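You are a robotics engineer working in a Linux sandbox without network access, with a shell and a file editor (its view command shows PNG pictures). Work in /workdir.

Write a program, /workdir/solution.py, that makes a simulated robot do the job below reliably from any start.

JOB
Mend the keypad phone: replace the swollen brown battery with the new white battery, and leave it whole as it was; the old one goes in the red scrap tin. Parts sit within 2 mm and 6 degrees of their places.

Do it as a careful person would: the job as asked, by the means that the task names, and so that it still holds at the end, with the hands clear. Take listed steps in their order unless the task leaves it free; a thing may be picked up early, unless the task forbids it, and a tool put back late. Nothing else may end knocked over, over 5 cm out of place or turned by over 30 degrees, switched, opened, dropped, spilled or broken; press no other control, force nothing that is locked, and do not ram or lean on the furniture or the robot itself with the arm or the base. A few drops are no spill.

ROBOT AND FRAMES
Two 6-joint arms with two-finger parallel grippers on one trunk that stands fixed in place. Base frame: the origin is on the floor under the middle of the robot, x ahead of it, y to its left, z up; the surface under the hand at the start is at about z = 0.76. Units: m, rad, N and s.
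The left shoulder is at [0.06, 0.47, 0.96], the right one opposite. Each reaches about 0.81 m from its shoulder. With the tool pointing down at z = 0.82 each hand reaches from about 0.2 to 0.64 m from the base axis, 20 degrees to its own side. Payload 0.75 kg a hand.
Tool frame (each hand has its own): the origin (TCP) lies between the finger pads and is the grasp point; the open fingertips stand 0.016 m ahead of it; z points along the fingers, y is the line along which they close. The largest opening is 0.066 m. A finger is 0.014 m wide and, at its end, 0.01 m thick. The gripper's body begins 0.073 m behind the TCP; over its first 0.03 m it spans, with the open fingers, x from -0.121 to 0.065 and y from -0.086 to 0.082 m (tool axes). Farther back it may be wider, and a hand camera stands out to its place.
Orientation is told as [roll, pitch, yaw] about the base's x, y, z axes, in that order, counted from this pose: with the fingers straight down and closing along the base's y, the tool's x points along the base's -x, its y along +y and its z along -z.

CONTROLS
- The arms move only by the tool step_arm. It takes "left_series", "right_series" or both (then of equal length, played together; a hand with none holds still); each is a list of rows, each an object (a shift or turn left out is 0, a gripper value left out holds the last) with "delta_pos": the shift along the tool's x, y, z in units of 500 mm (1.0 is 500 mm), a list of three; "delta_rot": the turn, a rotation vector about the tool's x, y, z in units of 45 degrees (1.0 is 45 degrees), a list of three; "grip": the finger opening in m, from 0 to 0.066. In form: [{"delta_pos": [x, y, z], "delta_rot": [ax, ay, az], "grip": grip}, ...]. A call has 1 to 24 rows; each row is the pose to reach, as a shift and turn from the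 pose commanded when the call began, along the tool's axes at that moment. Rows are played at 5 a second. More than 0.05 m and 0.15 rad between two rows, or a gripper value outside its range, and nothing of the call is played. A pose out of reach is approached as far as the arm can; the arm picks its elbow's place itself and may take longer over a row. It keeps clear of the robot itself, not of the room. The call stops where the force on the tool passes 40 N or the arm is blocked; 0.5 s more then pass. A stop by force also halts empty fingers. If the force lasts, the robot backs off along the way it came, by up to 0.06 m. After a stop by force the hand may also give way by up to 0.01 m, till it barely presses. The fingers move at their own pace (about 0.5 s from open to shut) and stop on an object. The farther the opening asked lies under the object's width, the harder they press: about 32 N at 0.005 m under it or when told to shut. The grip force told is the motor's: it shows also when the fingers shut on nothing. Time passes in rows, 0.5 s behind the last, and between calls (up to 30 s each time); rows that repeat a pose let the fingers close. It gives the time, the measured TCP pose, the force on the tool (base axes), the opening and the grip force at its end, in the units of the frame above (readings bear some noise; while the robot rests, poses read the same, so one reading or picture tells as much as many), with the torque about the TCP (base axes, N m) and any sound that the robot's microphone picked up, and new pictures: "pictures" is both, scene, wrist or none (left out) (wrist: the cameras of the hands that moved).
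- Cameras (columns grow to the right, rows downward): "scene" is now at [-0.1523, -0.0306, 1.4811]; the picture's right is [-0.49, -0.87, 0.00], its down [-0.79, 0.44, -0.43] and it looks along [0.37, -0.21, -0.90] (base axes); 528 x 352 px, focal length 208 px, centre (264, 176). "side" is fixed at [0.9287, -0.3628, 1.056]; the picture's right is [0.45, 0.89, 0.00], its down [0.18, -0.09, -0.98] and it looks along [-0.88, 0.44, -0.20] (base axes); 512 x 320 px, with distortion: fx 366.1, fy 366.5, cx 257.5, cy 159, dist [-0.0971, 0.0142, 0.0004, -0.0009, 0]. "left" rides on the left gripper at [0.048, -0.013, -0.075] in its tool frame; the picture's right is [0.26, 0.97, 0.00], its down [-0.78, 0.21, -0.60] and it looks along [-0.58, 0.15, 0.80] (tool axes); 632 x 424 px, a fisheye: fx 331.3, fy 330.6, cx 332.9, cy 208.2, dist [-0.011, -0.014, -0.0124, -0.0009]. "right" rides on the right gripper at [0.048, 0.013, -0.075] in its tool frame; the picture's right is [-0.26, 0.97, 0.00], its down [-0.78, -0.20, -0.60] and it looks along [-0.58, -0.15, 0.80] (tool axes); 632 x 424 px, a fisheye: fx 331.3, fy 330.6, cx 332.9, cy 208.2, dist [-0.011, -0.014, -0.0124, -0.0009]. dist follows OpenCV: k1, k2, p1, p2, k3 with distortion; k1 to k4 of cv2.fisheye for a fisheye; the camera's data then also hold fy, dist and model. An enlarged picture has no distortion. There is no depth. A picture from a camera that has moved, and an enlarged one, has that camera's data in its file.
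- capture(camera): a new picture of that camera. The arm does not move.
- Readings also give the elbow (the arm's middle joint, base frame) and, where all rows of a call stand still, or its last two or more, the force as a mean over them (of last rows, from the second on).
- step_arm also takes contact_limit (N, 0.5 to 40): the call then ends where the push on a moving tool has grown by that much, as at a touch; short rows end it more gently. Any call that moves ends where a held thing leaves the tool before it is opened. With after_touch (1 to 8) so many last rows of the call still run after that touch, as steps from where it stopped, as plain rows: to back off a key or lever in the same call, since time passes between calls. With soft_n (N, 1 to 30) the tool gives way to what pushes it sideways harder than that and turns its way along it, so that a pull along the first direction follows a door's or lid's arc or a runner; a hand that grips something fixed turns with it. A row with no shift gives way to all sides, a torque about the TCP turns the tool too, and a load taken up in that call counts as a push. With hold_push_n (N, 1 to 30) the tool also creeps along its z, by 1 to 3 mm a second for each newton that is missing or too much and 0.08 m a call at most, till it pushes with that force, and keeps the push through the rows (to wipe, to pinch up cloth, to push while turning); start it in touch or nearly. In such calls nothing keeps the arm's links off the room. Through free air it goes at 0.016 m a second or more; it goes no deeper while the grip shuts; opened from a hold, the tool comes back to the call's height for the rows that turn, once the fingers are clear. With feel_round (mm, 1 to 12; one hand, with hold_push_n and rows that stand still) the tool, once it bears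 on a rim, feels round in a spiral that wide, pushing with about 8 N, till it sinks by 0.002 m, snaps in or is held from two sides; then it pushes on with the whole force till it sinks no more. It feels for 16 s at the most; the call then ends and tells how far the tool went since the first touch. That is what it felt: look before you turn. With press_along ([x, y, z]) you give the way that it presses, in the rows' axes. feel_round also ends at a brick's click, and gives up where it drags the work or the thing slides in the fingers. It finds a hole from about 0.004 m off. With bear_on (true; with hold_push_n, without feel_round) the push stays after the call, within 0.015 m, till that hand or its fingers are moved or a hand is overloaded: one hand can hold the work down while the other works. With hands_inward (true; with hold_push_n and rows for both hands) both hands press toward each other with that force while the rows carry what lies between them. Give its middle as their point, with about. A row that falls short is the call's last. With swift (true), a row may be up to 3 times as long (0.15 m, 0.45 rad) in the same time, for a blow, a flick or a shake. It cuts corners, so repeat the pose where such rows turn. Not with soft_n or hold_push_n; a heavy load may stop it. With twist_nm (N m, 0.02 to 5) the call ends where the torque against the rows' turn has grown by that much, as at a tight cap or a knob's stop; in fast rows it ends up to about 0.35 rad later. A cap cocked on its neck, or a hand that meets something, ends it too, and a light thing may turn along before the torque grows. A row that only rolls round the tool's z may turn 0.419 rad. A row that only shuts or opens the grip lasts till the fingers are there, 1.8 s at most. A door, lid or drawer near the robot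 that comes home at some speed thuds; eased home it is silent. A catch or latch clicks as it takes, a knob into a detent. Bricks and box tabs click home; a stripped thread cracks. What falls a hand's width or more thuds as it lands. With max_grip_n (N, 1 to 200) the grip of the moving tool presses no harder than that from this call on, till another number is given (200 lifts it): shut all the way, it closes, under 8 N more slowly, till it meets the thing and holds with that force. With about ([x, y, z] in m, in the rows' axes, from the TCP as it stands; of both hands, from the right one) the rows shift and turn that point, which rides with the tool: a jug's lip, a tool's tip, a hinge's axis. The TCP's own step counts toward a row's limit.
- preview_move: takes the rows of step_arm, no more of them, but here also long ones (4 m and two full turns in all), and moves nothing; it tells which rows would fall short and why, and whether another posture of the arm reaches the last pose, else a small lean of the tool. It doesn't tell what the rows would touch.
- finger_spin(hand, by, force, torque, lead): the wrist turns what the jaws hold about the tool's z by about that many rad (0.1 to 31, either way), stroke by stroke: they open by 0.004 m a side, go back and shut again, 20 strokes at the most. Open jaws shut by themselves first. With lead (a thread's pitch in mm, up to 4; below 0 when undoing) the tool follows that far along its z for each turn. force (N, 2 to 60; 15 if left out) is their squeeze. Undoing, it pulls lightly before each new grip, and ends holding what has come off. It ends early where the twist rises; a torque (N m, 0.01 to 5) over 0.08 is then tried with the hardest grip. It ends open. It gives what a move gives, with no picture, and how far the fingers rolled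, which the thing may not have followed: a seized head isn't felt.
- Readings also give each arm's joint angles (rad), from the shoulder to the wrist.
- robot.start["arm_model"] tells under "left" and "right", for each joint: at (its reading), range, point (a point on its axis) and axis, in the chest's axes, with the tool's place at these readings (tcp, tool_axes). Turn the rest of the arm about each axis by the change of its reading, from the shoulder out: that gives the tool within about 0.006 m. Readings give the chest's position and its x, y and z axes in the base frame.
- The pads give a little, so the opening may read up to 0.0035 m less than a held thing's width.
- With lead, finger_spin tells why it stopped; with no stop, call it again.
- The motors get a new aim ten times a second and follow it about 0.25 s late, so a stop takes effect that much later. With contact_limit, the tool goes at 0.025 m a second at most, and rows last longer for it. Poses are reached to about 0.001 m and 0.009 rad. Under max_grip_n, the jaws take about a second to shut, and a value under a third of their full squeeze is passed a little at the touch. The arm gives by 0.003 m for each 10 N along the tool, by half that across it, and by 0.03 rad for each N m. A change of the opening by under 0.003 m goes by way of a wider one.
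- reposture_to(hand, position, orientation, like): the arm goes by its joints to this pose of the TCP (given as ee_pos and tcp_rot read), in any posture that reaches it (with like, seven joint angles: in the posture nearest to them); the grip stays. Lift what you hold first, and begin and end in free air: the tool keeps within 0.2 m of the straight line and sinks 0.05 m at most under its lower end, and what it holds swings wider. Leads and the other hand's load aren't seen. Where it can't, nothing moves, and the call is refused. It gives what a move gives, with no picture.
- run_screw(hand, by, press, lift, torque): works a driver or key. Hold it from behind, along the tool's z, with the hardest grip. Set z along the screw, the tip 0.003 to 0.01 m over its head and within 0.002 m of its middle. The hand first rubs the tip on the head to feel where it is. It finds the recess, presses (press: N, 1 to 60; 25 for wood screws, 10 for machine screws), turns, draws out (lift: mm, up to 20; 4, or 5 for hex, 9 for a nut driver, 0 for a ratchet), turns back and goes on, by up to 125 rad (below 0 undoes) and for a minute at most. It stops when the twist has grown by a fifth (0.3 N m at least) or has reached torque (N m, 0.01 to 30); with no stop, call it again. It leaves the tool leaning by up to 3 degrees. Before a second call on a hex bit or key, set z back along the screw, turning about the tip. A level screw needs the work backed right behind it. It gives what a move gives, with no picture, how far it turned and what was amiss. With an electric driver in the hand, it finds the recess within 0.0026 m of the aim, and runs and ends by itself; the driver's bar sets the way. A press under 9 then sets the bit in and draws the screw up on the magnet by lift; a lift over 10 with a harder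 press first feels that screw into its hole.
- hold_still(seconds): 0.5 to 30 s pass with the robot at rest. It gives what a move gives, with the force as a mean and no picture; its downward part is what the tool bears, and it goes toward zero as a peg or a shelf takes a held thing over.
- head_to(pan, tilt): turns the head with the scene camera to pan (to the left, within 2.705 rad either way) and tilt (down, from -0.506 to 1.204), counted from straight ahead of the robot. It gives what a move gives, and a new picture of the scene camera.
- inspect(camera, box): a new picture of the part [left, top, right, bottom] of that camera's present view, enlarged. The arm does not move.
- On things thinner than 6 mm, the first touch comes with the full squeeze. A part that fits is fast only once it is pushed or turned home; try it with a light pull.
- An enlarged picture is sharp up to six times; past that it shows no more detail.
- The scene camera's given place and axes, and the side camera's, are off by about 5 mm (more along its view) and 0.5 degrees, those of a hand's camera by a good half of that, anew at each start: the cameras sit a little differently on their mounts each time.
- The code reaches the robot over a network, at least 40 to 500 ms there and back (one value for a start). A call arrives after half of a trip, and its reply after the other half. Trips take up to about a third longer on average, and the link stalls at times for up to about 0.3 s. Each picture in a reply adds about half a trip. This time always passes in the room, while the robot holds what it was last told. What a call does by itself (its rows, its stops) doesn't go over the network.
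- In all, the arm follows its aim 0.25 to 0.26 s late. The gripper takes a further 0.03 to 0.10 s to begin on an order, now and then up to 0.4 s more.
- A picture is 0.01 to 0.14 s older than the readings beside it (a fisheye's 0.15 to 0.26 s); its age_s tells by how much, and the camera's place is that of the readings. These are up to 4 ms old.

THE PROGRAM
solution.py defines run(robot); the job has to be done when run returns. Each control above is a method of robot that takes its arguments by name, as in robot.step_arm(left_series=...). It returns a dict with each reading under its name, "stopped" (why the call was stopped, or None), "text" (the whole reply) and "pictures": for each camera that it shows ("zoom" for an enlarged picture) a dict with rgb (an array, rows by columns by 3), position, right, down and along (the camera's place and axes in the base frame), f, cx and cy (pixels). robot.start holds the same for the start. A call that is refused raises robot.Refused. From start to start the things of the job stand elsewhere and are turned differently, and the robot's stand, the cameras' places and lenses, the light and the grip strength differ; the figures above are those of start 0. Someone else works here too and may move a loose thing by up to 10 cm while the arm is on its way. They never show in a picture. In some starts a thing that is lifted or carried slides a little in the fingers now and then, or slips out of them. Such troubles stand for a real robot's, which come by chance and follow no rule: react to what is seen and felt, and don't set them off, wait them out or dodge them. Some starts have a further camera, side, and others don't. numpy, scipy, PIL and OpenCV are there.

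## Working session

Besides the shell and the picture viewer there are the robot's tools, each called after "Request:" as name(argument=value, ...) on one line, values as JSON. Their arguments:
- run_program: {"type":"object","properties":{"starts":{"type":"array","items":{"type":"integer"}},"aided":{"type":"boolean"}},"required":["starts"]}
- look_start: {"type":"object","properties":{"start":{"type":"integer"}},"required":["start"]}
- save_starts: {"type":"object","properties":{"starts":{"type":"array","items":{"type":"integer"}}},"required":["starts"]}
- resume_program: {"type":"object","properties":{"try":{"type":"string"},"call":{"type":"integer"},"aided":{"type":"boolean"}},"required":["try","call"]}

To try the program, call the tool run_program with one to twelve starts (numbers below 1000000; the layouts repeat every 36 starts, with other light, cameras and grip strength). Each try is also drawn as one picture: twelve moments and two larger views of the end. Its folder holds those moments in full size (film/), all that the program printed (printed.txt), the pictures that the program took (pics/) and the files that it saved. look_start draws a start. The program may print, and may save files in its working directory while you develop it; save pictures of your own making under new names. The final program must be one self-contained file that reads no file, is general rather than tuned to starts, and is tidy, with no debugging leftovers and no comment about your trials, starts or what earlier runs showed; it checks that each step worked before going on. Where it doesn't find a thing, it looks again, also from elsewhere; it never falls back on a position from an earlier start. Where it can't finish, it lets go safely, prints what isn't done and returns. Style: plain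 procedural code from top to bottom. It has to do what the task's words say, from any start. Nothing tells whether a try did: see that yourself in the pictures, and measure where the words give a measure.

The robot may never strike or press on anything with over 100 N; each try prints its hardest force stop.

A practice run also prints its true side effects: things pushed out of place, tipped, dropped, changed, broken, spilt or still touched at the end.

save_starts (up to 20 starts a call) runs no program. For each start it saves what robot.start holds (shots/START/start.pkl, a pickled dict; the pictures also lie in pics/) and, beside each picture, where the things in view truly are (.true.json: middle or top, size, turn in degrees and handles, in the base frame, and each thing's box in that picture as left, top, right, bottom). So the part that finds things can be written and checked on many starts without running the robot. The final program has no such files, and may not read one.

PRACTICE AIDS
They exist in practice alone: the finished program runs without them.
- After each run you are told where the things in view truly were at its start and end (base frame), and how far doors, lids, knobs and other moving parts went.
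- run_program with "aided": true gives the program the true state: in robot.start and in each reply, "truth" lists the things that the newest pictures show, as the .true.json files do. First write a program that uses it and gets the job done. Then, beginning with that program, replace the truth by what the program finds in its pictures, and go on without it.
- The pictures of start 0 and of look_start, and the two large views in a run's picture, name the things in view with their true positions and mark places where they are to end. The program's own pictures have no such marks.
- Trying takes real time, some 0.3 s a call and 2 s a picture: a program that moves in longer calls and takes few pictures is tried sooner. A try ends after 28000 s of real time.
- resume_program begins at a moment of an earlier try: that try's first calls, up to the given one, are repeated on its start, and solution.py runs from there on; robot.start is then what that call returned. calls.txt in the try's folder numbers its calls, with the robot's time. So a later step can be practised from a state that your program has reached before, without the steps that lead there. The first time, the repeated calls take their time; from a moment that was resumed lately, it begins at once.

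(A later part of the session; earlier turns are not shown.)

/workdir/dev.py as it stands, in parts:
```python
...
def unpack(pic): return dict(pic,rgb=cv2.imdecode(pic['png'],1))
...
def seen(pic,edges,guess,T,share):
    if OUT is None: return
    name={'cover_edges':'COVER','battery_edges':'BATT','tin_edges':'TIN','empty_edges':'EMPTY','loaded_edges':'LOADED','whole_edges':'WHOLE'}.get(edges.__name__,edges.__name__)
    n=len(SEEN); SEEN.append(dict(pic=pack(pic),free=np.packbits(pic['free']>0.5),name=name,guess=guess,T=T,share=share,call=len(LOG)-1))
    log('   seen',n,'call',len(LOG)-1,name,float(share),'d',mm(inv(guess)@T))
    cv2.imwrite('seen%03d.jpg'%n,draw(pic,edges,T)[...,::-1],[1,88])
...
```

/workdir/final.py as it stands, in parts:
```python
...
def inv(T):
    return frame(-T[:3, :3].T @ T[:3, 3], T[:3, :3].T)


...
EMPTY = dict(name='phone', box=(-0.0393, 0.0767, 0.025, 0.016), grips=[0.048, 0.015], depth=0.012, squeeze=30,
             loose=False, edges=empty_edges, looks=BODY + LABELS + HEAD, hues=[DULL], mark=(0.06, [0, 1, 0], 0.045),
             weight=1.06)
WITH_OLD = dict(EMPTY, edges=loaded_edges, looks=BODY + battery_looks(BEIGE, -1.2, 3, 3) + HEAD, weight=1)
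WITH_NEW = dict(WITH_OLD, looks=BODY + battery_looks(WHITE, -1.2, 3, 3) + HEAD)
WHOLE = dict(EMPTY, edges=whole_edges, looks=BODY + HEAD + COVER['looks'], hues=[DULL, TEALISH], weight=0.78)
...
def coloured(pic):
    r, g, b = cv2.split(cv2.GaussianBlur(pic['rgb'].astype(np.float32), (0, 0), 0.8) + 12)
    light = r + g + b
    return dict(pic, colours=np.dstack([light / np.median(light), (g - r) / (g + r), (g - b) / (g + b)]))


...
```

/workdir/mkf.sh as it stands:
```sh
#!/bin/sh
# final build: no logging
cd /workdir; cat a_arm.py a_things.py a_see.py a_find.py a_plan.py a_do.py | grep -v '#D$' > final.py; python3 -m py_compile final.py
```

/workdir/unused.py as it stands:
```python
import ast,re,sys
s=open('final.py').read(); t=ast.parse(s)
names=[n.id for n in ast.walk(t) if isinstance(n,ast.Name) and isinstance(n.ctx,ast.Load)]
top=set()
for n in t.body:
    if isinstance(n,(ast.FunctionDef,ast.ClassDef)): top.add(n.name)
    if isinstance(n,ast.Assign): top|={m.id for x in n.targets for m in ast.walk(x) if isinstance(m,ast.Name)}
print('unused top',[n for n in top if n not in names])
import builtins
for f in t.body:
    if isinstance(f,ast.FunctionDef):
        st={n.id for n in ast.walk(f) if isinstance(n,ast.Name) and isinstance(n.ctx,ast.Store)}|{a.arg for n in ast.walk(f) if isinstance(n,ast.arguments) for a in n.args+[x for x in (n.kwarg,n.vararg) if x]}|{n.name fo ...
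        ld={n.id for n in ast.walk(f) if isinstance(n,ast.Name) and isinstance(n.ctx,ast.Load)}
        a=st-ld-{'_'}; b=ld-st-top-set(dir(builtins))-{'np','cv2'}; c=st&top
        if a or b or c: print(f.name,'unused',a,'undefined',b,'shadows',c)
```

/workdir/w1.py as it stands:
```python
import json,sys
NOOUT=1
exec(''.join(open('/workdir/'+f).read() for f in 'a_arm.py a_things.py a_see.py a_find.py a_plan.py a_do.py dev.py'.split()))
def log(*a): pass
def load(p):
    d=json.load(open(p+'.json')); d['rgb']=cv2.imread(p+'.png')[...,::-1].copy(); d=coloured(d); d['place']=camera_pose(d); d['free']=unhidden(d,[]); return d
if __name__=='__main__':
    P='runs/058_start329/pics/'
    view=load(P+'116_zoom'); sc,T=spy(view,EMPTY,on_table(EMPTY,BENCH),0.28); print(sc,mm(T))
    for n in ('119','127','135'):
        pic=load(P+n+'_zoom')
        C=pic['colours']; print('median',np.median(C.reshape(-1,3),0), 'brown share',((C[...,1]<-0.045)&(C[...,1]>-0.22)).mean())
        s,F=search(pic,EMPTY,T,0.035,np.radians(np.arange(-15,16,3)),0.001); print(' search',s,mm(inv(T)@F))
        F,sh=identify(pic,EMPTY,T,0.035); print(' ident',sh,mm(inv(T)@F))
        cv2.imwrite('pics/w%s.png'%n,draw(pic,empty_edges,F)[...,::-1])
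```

View /workdir/pics/m.png

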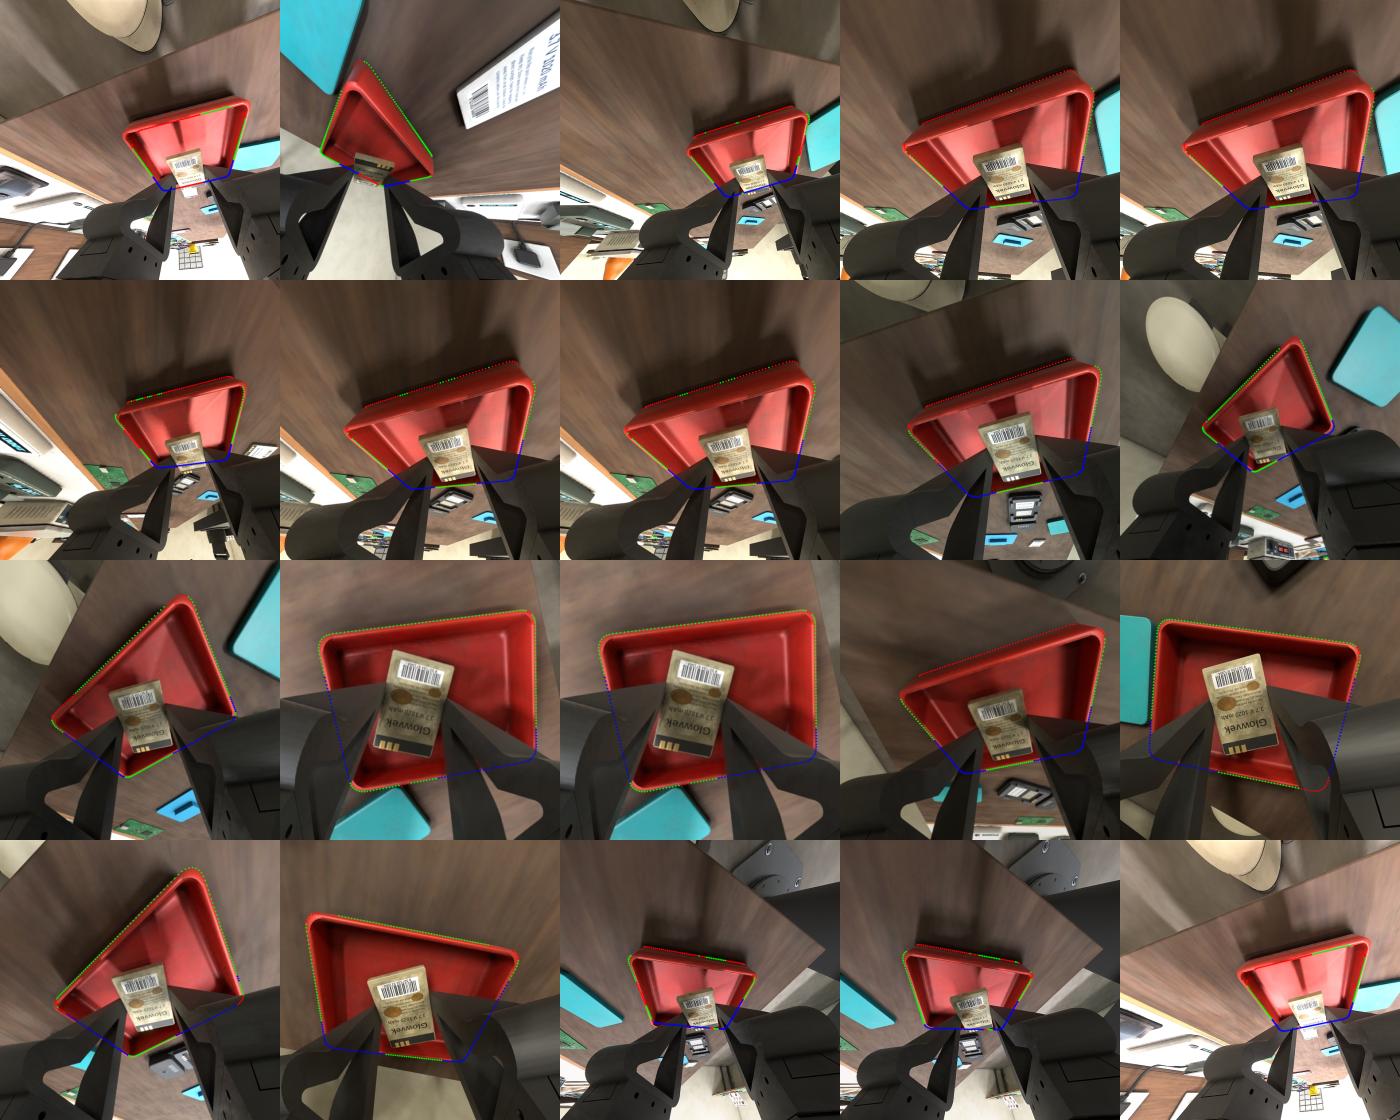

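```bash
cd /workdir; export OMP_NUM_THREADS=1; cat > w30.py <<'EOF'
from w29 import *
F={'WHOLE':WHOLE,'EMPTY':EMPTY,'LOADED':None}
n=0
for f in sorted(glob.glob('runs/0[67][0-9]*/seen.pkl')+glob.glob('runs/08*/seen.pkl'))[::-1][int(sys.argv[1])::2]:
    txt=open(f[:-8]+'out.txt').read().split('\n'); pick={}; step=''
    for l in txt:
        w=l.split()
        if w and not l.startswith(' ') and 'call' in w: step=w[0]
        if w and w[0]=='seen' and w[4] in F and float(w[5])<0.8: pick.setdefault(w[3],(int(w[1]),step))
    if not pick: continue
    S_=pickle.load(open(f,'rb'))
    for i,step in pick.values():
        s=S_[i]; th=F[s['name']] or (WITH_OLD if 'scrap' in step else WITH_NEW)
        pic=coloured(unpack(s['pic'])); h,w=pic['rgb'].shape[:2]; pic['free']=np.unpackbits(s['free'])[:h*w].reshape(h,w).astype(np.float32)
        row=[]
        for g in (identify,identify2):
            T,sh=g(pic,th,s['guess'],0.035); row.append('%.2f %s'%(sh,mm(inv(s['guess'])@T).round().astype(int)))
        print(f[5:-9],i,s['name'],'%.2f'%s['share'],*row,sep=' | ',flush=True)
EOF
timeout 200 python3 w30.py 0 > o1.txt 2>&1 & timeout 200 python3 w30.py 1 > o2.txt 2>&1; wait; cat o1.txt o2.txt
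```

```text
080_start555 | 7 | WHOLE | 0.78 | 0.80 [ 1 -1 -1 -2 -1  0] | 0.83 [ 1 -1 -1 -2 -1  0]
080_start555 | 12 | LOADED | 0.79 | 0.79 [ 0 -1  0  0  0  0] | 0.79 [ 0 -1  0  0  0  0]
080_start555 | 14 | LOADED | 0.77 | 0.77 [-1  0  0  0  0  0] | 0.88 [0 0 0 0 0 0]
078_start493 | 7 | WHOLE | 0.79 | 0.79 [-1  0 -1 -1  0  0] | 0.79 [-1  0 -1 -1  0  0]
078_start493 | 19 | WHOLE | 0.79 | 0.74 [ 0  1  0  0 -1  0] | 0.74 [ 0  1  0  0 -1  0]
078_start493 | 41 | EMPTY | 0.80 | 0.79 [0 1 1 0 0 0] | 0.80 [0 1 1 0 0 0]
078_start480 | 8 | WHOLE | 0.74 | 0.74 [-2  5  4  6 -1 -6] | 0.74 [-2  5  4  6 -1 -6]
078_start480 | 18 | LOADED | 0.74 | 0.74 [ 0 -1  0  0  0  0] | 0.74 [ 0 -1  0  0  0  0]
078_start480 | 20 | LOADED | 0.69 | 0.69 [-1 -2  0  0  0  0] | 0.69 [-1 -2  0  0  0  0]
078_start480 | 33 | EMPTY | 0.50 | 0.81 [ 1 -5  1  0  0  0] | 0.81 [ 1 -5  1  0  0  0]
078_start446 | 10 | WHOLE | 0.79 | 0.79 [ 4 15  2 -2  0 -1] | 0.79 [ 4 15  2 -2  0 -1]
078_start446 | 22 | LOADED | 0.65 | 0.65 [-2  0  0  0  0  0] | 0.65 [-2  0  0  0  0  0]
078_start446 | 24 | LOADED | 0.63 | 0.63 [-1 -1 -1  0  0  0] | 0.62 [-1 -1 -1  0  0  0]
078_start446 | 26 | LOADED | 0.64 | 0.64 [-2 -1  0  0  0  0] | 0.64 [-2 -1  0  0  0  0]
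078_start446 | 28 | LOADED | 0.60 | 0.60 [ 2 -1  1  0  0  0] | 0.60 [ 2 -1  1  0  0  0]
078_start446 | 31 | LOADED | 0.60 | 0.63 [ 0  0 -1  0  0  0] | 0.63 [ 0  0 -1  0  0  0]
078_start446 | 53 | LOADED | 0.75 | 0.75 [ 7 18  3  2 -3 -6] | 0.75 [ 7 18  3  2 -3 -6]
078_start435 | 9 | WHOLE | 0.76 | 0.76 [ 11  19 -11   0  -3  -6] | 0.76 [ 11  19 -11   0  -3  -6]
078_start435 | 17 | WHOLE | 0.77 | 0.89 [ 0  0 -1  0 -1  1] | 0.89 [ 0  0 -1  0 -1  1]
078_start435 | 21 | LOADED | 0.77 | 0.77 [12 12  4  0 -2  0] | 0.77 [12 12  4  0 -2  0]
078_start435 | 22 | LOADED | 0.72 | 0.72 [ 0 -1  0  0  0  0] | 0.72 [ 0 -1  0  0  0  0]
078_start435 | 24 | LOADED | 0.70 | 0.70 [-1 -1  1  0  0  0] | 0.70 [-1 -1  1  0  0  0]
078_start435 | 26 | LOADED | 0.65 | 0.65 [-1  0 -1  0  0  0] | 0.65 [-1  0 -1  0  0  0]
078_start435 | 62 | EMPTY | 0.79 | 0.80 [-1 -1  0  0  0  0] | 0.80 [-1 -1  0  0  0  0]
077_start446 | 8 | WHOLE | 0.77 | 0.77 [ 5 15  0 -2  0 -1] | 0.77 [ 5 15  0 -2  0 -1]
077_start446 | 22 | LOADED | 0.79 | 0.79 [ 0 -1  1  0  0  0] | 0.79 [ 0 -1  1  0  0  0]
077_start446 | 24 | LOADED | 0.74 | 0.75 [-1 -1 -1  0  0  0] | 0.79 [-1 -1  0  0  0  0]
077_start435 | 5 | WHOLE | 0.75 | 0.75 [ 11  19 -10   0  -3  -6] | 0.87 [ 10  19 -10   0  -3  -6]
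077_start435 | 6 | WHOLE | 0.77 | 0.89 [-1  1  3  8  2 -1] | 0.92 [-2  1  0 -2  1  0]
077_start435 | 8 | WHOLE | 0.78 | 0.93 [-1  0  1  6  1 -1] | 0.93 [-1  0  1  6  1 -1]
077_start435 | 22 | LOADED | 0.71 | 0.71 [-1 -1  0  0  0  0] | 0.71 [-1 -1  0  0  0  0]
077_start435 | 24 | LOADED | 0.69 | 0.71 [-1  0  0  0  0  0] | 0.71 [-1  0  0  0  0  0]
077_start435 | 26 | LOADED | 0.75 | 0.75 [ 0  1 -1  0  0  0] | 0.80 [ 0  1 -1 -1 -1  0]
077_start435 | 28 | LOADED | 0.75 | 0.75 [1 0 1 0 0 0] | 0.75 [1 0 1 0 0 0]
072_start374 | 11 | WHOLE | 0.69 | 0.69 [-11   1   2  -1   0  -3] | 0.69 [-11   1   2  -1   0  -3]
072_start374 | 12 | WHOLE | 0.74 | 0.74 [ 0  0  0  0 -1  0] | 0.74 [ 0  0  0  0 -1  0]
072_start374 | 18 | WHOLE | 0.68 | 0.74 [ 0  2 -2  0 -3 -1] | 0.78 [ 0  1 -4  7 -4 -1]
072_start357 | 13 | WHOLE | 0.75 | 0.91 [ 0  0 -1  6 -2  0] | 0.91 [ 0  0 -1  6 -2  0]
072_start337 | 4 | WHOLE | 0.78 | 0.77 [-2  0 -1 -1  0  0] | 0.77 [-2  0 -1 -1  0  0]
072_start337 | 14 | WHOLE | 0.75 | 0.79 [-1 -1 -1  9 -1  0] | 0.79 [-1 -1 -1  9 -1  0]
072_start329 | 18 | LOADED | 0.80 | 0.80 [0 0 0 0 0 0] | 0.80 [0 0 0 0 0 0]
072_start329 | 37 | EMPTY | 0.79 | 0.79 [ 1 -2  0  0  0  0] | 0.79 [ 1 -2  0  0  0  0]
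069_start358 | 8 | WHOLE | 0.71 | 0.71 [-2 -1  0  0  1  1] | 0.71 [-2 -1  0  0  1  1]
069_start358 | 12 | WHOLE | 0.76 | 0.74 [ 0  0  0 -1  0  0] | 0.74 [ 0  0  0 -1  0  0]
069_start358 | 49 | LOADED | 0.67 | 0.75 [ 2  0 -1 -1  0  0] | 0.82 [ 2  0 -1 -1  0  0]
069_start358 | 55 | LOADED | 0.70 | 0.97 [1 0 3 0 3 0] | 0.97 [1 0 3 0 3 0]
069_start356 | 3 | WHOLE | 0.76 | 0.76 [-6  3 -4  1  3  0] | 0.76 [-6  3 -4  1  3  0]
069_start356 | 7 | WHOLE | 0.76 | 0.78 [ 1  0 -1  0  0  0] | 0.78 [ 1  0 -1  0  0  0]
069_start356 | 36 | LOADED | 0.71 | 0.71 [-8  2  0  1  3  0] | 0.71 [-8  2  0  1  3  0]
069_start356 | 45 | LOADED | 0.68 | 0.82 [ 3 -2  3  1  4  1] | 0.82 [ 3 -2  3  1  4  1]
078_start501 | 15 | WHOLE | 0.67 | 0.70 [-3 -2 -1 -1 -2  1] | 0.70 [-3 -2 -1 -1 -2  1]
078_start501 | 61 | LOADED | 0.76 | 0.33 [-15   2  -1  -8  -3  -2] | 0.86 [-1 -1  0  1  0  0]
078_start501 | 66 | WHOLE | 0.66 | 0.65 [ 0  0  2  1 -3  0] | 0.68 [ 0  1  0 -1  1  0]
078_start501 | 68 | WHOLE | 0.60 | 0.62 [ 0  0 -1  0  1  0] | 0.62 [ 0  0 -1  0  1  0]
078_start481 | 5 | WHOLE | 0.70 | 0.78 [1 0 1 0 0 0] | 0.78 [1 0 1 0 0 0]
078_start481 | 17 | LOADED | 0.43 | 0.43 [-16 -12 -10  -1   5  -7] | 0.81 [ -5 -13 -11   0   5  -7]
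078_start481 | 44 | LOADED | 0.77 | 0.77 [-4 -1 -2  2  5 -6] | 0.77 [-4 -1 -2  2  5 -6]
078_start481 | 70 | WHOLE | 0.80 | 0.79 [ 0  0 -1  0  0  0] | 0.79 [ 0  0 -1  0  0  0]
078_start471 | 12 | LOADED | 0.77 | 0.78 [1 0 0 0 0 0] | 0.78 [1 0 0 0 0 0]
078_start471 | 14 | LOADED | 0.71 | 0.79 [ 1 -1  1  0  0  0] | 0.79 [ 1 -1  1  0  0  0]
078_start471 | 16 | LOADED | 0.70 | 0.71 [ 0  0 -1  0  0  0] | 0.71 [ 0  0 -1  0  0  0]
078_start471 | 18 | LOADED | 0.70 | 0.69 [0 0 1 0 0 0] | 0.69 [0 0 1 0 0 0]
078_start445 | 55 | LOADED | 0.25 | 0.25 [ 1 -2  1  3 -4  0] | 0.28 [-4 -2 -1  2  1  0]
077_start482 | 6 | WHOLE | 0.70 | 0.94 [ 2  2 -2 -2 -1  0] | 0.94 [ 2  2 -2 -2 -1  0]
077_start482 | 10 | WHOLE | 0.78 | 0.78 [-8 -6  0  1 -1  0] | 0.78 [-8 -6  0  1 -1  0]
077_start482 | 11 | WHOLE | 0.78 | 0.77 [-1  0  0  1  0  0] | 0.77 [-1  0  0  1  0  0]
077_start482 | 15 | WHOLE | 0.75 | 0.89 [ 1  1  4 -8  0  1] | 0.89 [ 1  1  4 -8  0  1]
077_start482 | 20 | LOADED | 0.75 | 0.75 [-1  0  0  0  0  0] | 0.75 [-1  0  0  0  0  0]
077_start445 | 13 | WHOLE | 0.80 | 0.80 [ 3  2  3  0 -1  0] | 0.80 [ 3  2  3  0 -1  0]
077_start445 | 14 | WHOLE | 0.78 | 0.78 [1 0 1 0 0 0] | 0.78 [1 0 1 0 0 0]
077_start445 | 16 | WHOLE | 0.74 | 0.74 [ 1 -1  0  0  0  0] | 0.74 [ 1 -1  0  0  0  0]
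077_start445 | 21 | LOADED | 0.56 | 0.56 [  1 -14 -12   2   5  -8] | 0.61 [  1 -14 -12   2   5  -8]
077_start445 | 52 | EMPTY | 0.43 | 0.97 [ 6  1  3  0 -1 -1] | 0.97 [ 6  1  3  0 -1 -1]
077_start445 | 55 | EMPTY | 0.78 | 0.80 [1 1 1 1 0 0] | 0.80 [1 1 1 1 0 0]
077_start445 | 61 | EMPTY | 0.78 | 0.78 [0 1 1 0 0 0] | 0.78 [0 1 1 0 0 0]
077_start445 | 64 | EMPTY | 0.78 | 0.78 [0 0 0 0 0 0] | 0.78 [0 0 0 0 0 0]
077_start445 | 73 | LOADED | 0.73 | 0.73 [ 1 -5 -6  1  6 -6] | 0.73 [ 1 -5 -6  1  6 -6]
077_start445 | 86 | LOADED | 0.20 | 1.00 [ 6  1  2  1 -1  0] | 1.00 [ 6  1  2  1 -1  0]
077_start445 | 97 | WHOLE | 0.79 | 0.77 [4 1 2 0 1 0] | 0.77 [4 1 2 0 1 0]
077_start445 | 99 | WHOLE | 0.72 | 0.70 [1 0 0 0 0 0] | 0.70 [1 0 0 0 0 0]
077_start445 | 107 | WHOLE | 0.78 | 0.78 [1 0 0 0 0 0] | 0.78 [1 0 0 0 0 0]
072_start385 | 5 | WHOLE | 0.79 | 0.79 [ 0 -1  1  0  0  1] | 0.79 [ 0 -1  1  0  0  1]
072_start385 | 14 | WHOLE | 0.78 | 0.75 [ 0  1  1  1 -1  0] | 0.75 [ 0  1  1  1 -1  0]
072_start385 | 39 | EMPTY | 0.64 | 0.64 [ 4  1 -1  0  1  0] | 0.81 [-1  1  0  0  0  0]
072_start363 | 80 | LOADED | 0.70 | 0.82 [ 0 -1 -1  1  0  1] | 0.89 [2 0 2 0 4 0]
072_start350 | 6 | WHOLE | 0.78 | 0.97 [ 2 -1  0  5 -1  0] | 0.97 [ 2 -1  0  5 -1  0]
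072_start350 | 13 | WHOLE | 0.78 | 0.85 [ 1 -1 -2 -3 -1  1] | 0.85 [ 1 -1 -2 -3 -1  1]
072_start350 | 17 | LOADED | 0.76 | 0.76 [1 6 2 1 0 0] | 0.76 [1 6 2 1 0 0]
072_start350 | 18 | LOADED | 0.65 | 0.64 [ 0 -1 -1  0  0  0] | 0.64 [ 0 -1 -1  0  0  0]
072_start350 | 20 | LOADED | 0.62 | 0.63 [ 0 -1  0  0  0  0] | 0.63 [ 0 -1  0  0  0  0]
072_start350 | 22 | LOADED | 0.56 | 0.56 [ 0 -1 -1  0  0  0] | 0.56 [ 0 -1 -1  0  0  0]
072_start350 | 41 | EMPTY | 0.80 | 0.80 [1 1 1 0 0 0] | 0.80 [1 1 1 0 0 0]
072_start350 | 47 | EMPTY | 0.76 | 0.77 [0 1 1 0 0 0] | 0.84 [2 1 0 0 0 0]
072_start333 | 14 | LOADED | 0.72 | 0.72 [1 1 1 0 0 0] | 0.72 [1 1 1 0 0 0]
072_start333 | 16 | LOADED | 0.74 | 0.74 [1 0 0 0 0 0] | 0.74 [1 0 0 0 0 0]
072_start333 | 18 | LOADED | 0.65 | 0.65 [0 0 1 0 0 0] | 0.65 [0 0 1 0 0 0]
072_start333 | 56 | LOADED | 0.77 | 0.77 [  3 -10  -3   0   3   0] | 0.77 [  3 -10  -3   0   3   0]
069_start359 | 17 | LOADED | 0.79 | 0.79 [12 20 -3  3  1 -5] | 0.79 [12 20 -3  3  1 -5]
069_start359 | 18 | LOADED | 0.71 | 0.71 [-1  0  0  0  0  0] | 0.71 [-1  0  0  0  0  0]
069_start359 | 20 | LOADED | 0.71 | 0.70 [0 0 0 0 0 0] | 0.70 [0 0 0 0 0 0]
069_start359 | 22 | LOADED | 0.69 | 0.68 [ 0 -1 -1  0  0  0] | 0.68 [ 0 -1 -1  0  0  0]
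```

```bash
cd /workdir; grep -n "def identify" -A45 a_see.py; grep -n "def look" -A60 a_see.py | head -150
```

```text
250:def identify(pic, thing, guess, reach, halves=(0,)):
251-    """Likewise for a thing that is only roughly known and may lie aslant. It fits from starts around its matches."""
252-    best, rng = (guess, 0), np.random.default_rng(0)
253-    matches = [search(pic, thing, guess, reach, half + np.radians(np.arange(-15, 16, 3)), 0.001) for half in halves]
254-    starts = [T for score, T in sorted(matches, key=lambda match: -match[0]) if score > 0.25]
255-    for k in range(16 * len(starts)):
256-        start, scatter = best[0] if k % 4 == 3 else starts[k % 4 % len(starts)], float(k > 1)
257-        start = start @ frame(rng.normal(0, 0.002 * scatter, 3), turn(rng.normal(0, 0.12 * scatter, 3) * [1, 1, 0.1]))
258-        found = fit(pic, thing['edges'], start, (0.01, 0.1), reaches=(30, 20, 12, 8, 5, 3, 2)[k // 4 % 3:])
259-        if found[1] > best[1] + 0.03:
260-            best = found
261-        if best[1] >= 0.93:
262-            break
263-    seen(pic, thing['edges'], guess, *best)  #D
264-    return best
265-
266-
267-def preferred(first, second):
268-    """The first of two fits, unless the second is clearly better."""
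269-    return second if 1 - second[1] < 0.45 * (1 - first[1]) else first
270-
271-
272-def second_guess(pic, thing, best, guess, reach, halves=(0,)):
273-    """Where the best fit so far is bad, seeks the thing by its looks around a guess."""
274-    return preferred(best, identify(pic, thing, guess, reach, halves)) if best[1] < 0.82 else best
275-
276-
277-def follow(pic, thing, guess, doubt, reach):
278-    """The pose and share of a thing that was seen before. Where little of it shows, only its edges find it again."""
279-    edges = thing['edges']
280-    best = second_guess(pic, thing, track(pic, edges, guess, doubt), guess, reach)
281-    if best[1] < 0.6:
282-        return preferred(best, track(pic, edges, guess @ frame(best_shifts(pic, edges, guess, 0.012)[0]), doubt))
283-    return best
284-
285-
286-def slants(pic, thing, T):
287-    """The planes in which a part that shows at T may lie instead: on the tin's rim, or leaning any way."""
288-    ray = pic['place'][:3, 3] - T[:3, 3]
289-    low, high = (frame(T[:3, 3] + ray * (on_table(thing, T)[2, 3] + up - T[2, 3]) / ray[2]) for up in (0.011, 0.028))
290-    return [high] + [low @ frame(R=turn(0.5 * axis)) for axis in level(YAWS[::2])[:, :3, 0]]
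291-
292-
293-def make_out(pic, thing, guess):
294-    """The pose and share of a thing at first sight. A part may lie otherwise than guessed, or be the other battery."""
295-    if thing['name'] in ('phone', 'tin'):
```

```bash
cd /workdir; grep -n "^def look" -A45 a_*.py | head -170; grep -n "0.62" a_*.py
```

```text
a_find.py:50:def look(robot, hand, thing, guess, rough=False):
a_find.py-51-    """The thing's pose as the hand's camera sees it."""
a_find.py-52-    pic = peer(robot, hand, apply(guess, corners(thing, 0.03 if rough else 0.008)))
a_find.py-53-    T, share = make_out(pic, thing, guess) if rough else follow(pic, thing, guess, (0.0015, 0.008), 0.025)
a_find.py-54-    if share < (0.62 if rough else 0.5):
a_find.py-55-        SOUGHT.append((thing['name'], guess))
a_find.py-56-        raise Setback(f"the {thing['name']} is not where it was")
a_find.py-57-    PLACES[thing['name']] = T
a_find.py-58-    return T
a_find.py-59-
a_find.py-60-
a_find.py-61-def sits(robot, hand, phone, body, part, place, slack):
a_find.py-62-    """Whether a part has its place on the phone, each told by its edges. The hand goes where it sees the head, too."""
a_find.py-63-    hold = hand['hold']
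a_find.py-64-    move(robot, hand, phone @ frame([0.03 if hold[0, 0] > 0 else 0, 0, HOVER]) @ hold, 0.012, WIDE)
a_find.py-65-    pic = peer(robot, hand, apply(phone, corners(WHOLE, 0.008)))
a_find.py-66-    phone, share = track(pic, body, phone, (0.0015, 0.008))
a_find.py-67-    found, part_share = track(pic, part, phone @ place, (0.0015, 0.03))
a_find.py-68-    log('   sits', mm(inv(phone @ place) @ found), share, part_share)  #D
a_find.py-69-    # Blur makes a bright part look larger, and so nearer: a miss along the line of sight counts half.
a_find.py-70-    miss, ray = gap(phone @ place, found), found[:3, 3] - pic['place'][:3, 3]
a_find.py-71-    miss[:3] -= 0.5 * ray * (ray @ miss[:3]) / (ray @ ray)
a_find.py-72-    return share > 0.55 and part_share > 0.7 and near(frame(miss[:3], turn(miss[3:])), np.eye(4), slack, 30 * slack)
a_find.py-73-
a_find.py-74-
a_find.py-75-# ---------------------------------------------------------------- finding things on the bench
a_find.py-76-
a_find.py-77-def park(robot, hand):
a_find.py-78-    """Draws the hand back and takes it out of the scene camera's view."""
a_find.py-79-    if hand['parked']:
a_find.py-80-        return
a_find.py-81-    rest = frame([0.30, 0.36 * hand['side'], TABLE + 0.22], DOWN)
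a_find.py-82-    back = (TABLE + 0.08 - hand['pose'][2, 3]) / -hand['pose'][2, 2]
a_find.py-83-    if back > 0.005:
a_find.py-84-        move(robot, hand, hand['pose'] @ frame([0, 0, -back]), 0.015)
a_find.py-85-    move(robot, hand, rest, 0.04, WIDE)
a_find.py-86-    note(robot.reposture_to(hand=hand['name'], position=rest[:3, 3].tolist(), orientation=[0, 0, 0],
a_find.py-87-                            like=np.insert(joints_for(hand, rest), 2, 0).tolist()))
a_find.py-88-    hand.update(aim=between(rest, hand['pose'], 0.5), parked=True)
a_find.py-89-    find_camera(robot, hand)
a_find.py-90-
a_find.py-91-
a_find.py-92-def pictures(robot, view, T):
a_find.py-93-    """The view of the bench and, as more are asked for, a closer one around T and each hand's, which count less."""
a_find.py-94-    yield view
a_find.py-95-    yield scene_picture(robot, T, 0.34, 0.4)
a_find.py:54:    if share < (0.62 if rough else 0.5):
a_plan.py:107:    cost += 1.65 * lack(-x, -0.44, -0.62) + 2 * np.hypot(x - T[0, 3], y - T[1, 3]) + 0.1 * (1 - np.cos(yaw))
a_see.py:57:                       ((0.0062, 0.001, (-0.001, 0.003)), (0.02, -0.045, (-0.001, 0.025))) for out in outs])
```

```bash
cd /workdir; cat w30.py | head -70; grep -n "opening" a_arm.py | head
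```

```text
from w29 import *
F={'WHOLE':WHOLE,'EMPTY':EMPTY,'LOADED':None}
n=0
for f in sorted(glob.glob('runs/0[67][0-9]*/seen.pkl')+glob.glob('runs/08*/seen.pkl'))[::-1][int(sys.argv[1])::2]:
    txt=open(f[:-8]+'out.txt').read().split('\n'); pick={}; step=''
    for l in txt:
        w=l.split()
        if w and not l.startswith(' ') and 'call' in w: step=w[0]
        if w and w[0]=='seen' and w[4] in F and float(w[5])<0.8: pick.setdefault(w[3],(int(w[1]),step))
    if not pick: continue
    S_=pickle.load(open(f,'rb'))
    for i,step in pick.values():
        s=S_[i]; th=F[s['name']] or (WITH_OLD if 'scrap' in step else WITH_NEW)
        pic=coloured(unpack(s['pic'])); h,w=pic['rgb'].shape[:2]; pic['free']=np.unpackbits(s['free'])[:h*w].reshape(h,w).astype(np.float32)
        row=[]
        for g in (identify,identify2):
            T,sh=g(pic,th,s['guess'],0.035); row.append('%.2f %s'%(sh,mm(inv(s['guess'])@T).round().astype(int)))
        print(f[5:-9],i,s['name'],'%.2f'%s['share'],*row,sep=' | ',flush=True)
12:WIDE = 0.066    # the fingers' widest opening
163:        hand['opening'] = reply[name + '_opening']
235:def set_grip(robot, hand, opening, **options):
236:    play(robot, hand, [hand['aim']] * 3, opening, **options)
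```

```bash
cd /workdir; grep -n "def identify2" -A16 w29.py
```

```text
3:def identify2(pic, thing, guess, reach, halves=(0,)):
4-    best, rng = (guess, 0), np.random.default_rng(0)
5-    matches = [search(pic, thing, guess, reach, half + np.radians(np.arange(-15, 16, 3)), 0.001) for half in halves]
6-    starts = [T for score, T in sorted(matches, key=lambda match: -match[0]) if score > 0.25]
7-    if starts: starts.append(guess)
8-    for k in range(16 * len(starts)):
9-        start, scatter = best[0] if k % 4 == 3 else starts[k % 4 % len(starts)], float(k > 1)
10-        start = start @ frame(rng.normal(0, 0.002 * scatter, 3), turn(rng.normal(0, 0.12 * scatter, 3) * [1, 1, 0.1]))
11-        found = fit(pic, thing['edges'], start, (0.01, 0.1), reaches=(30, 20, 12, 8, 5, 3, 2)[k // 4 % 3:])
12-        if found[1] > best[1] + 0.03:
13-            best = found
14-        if best[1] >= 0.93:
15-            break
16-    return best
17-def tin_with(k): return dict(TIN,edges=lambda eye: outline(-60, 60, 90, 8, 0, -28, 1, -k*GREENER, eye))
18-def cases():
19-    tin=spy(load(P+'091_zoom'),TIN,on_table(TIN,BENCH),0.28)[1]
```

```bash
cd /workdir; python3 - <<'E'
s=open('a_see.py').read()
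old="""    starts = [T for score, T in sorted(matches, key=lambda match: -match[0]) if score > 0.25]
    for k in range(16 * len(starts)):
"""
new="""    starts = [T for score, T in sorted(matches, key=lambda match: -match[0]) if score > 0.25]
    if starts:
        starts.append(guess)
    for k in range(16 * len(starts)):
"""
assert old in s
s=s.replace(old,new)
s=s.replace("may lie aslant. It fits from starts around its matches.","may lie aslant: fits around its matches and the guess.")
open('a_see.py','w').write(s)
s=open('a_find.py').read()
old='''    """The thing's pose as the hand's camera sees it."""'''
new='''    """The thing's pose as the hand's camera sees it. Shut fingers hide much of it, so less has to show then."""'''
assert old in s
s=s.replace(old,new)
old="    if share < (0.62 if rough else 0.5):"
new="    if share < (0.62 if rough else 0.35 if hand['opening'] < 0.005 else 0.5):"
assert old in s
s=s.replace(old,new)
open('a_find.py','w').write(s)
E
./mkf.sh; cp final.py solution.py; python3 unused.py; awk 'length>120' final.py; diff old/v14/final.py final.py; mkdir -p old/v15; cp a_*.py final.py old/v15/; wc final.py
```

```text
unused top ['run']
find_camera unused {'eye'} undefined set() shadows set()
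sight unused {None} undefined set() shadows set()
656c656
<     """Likewise for a thing that is only roughly known and may lie aslant. It fits from starts around its matches."""
---
>     """Likewise for a thing that is only roughly known and may lie aslant: fits around its matches and the guess."""
659a660,661
>     if starts:
>         starts.append(guess)
758c760
<     """The thing's pose as the hand's camera sees it."""
---
>     """The thing's pose as the hand's camera sees it. Shut fingers hide much of it, so less has to show then."""
761c763
<     if share < (0.62 if rough else 0.5):
---
>     if share < (0.62 if rough else 0.35 if hand['opening'] < 0.005 else 0.5):
 1521  9929 71192 final.py
```

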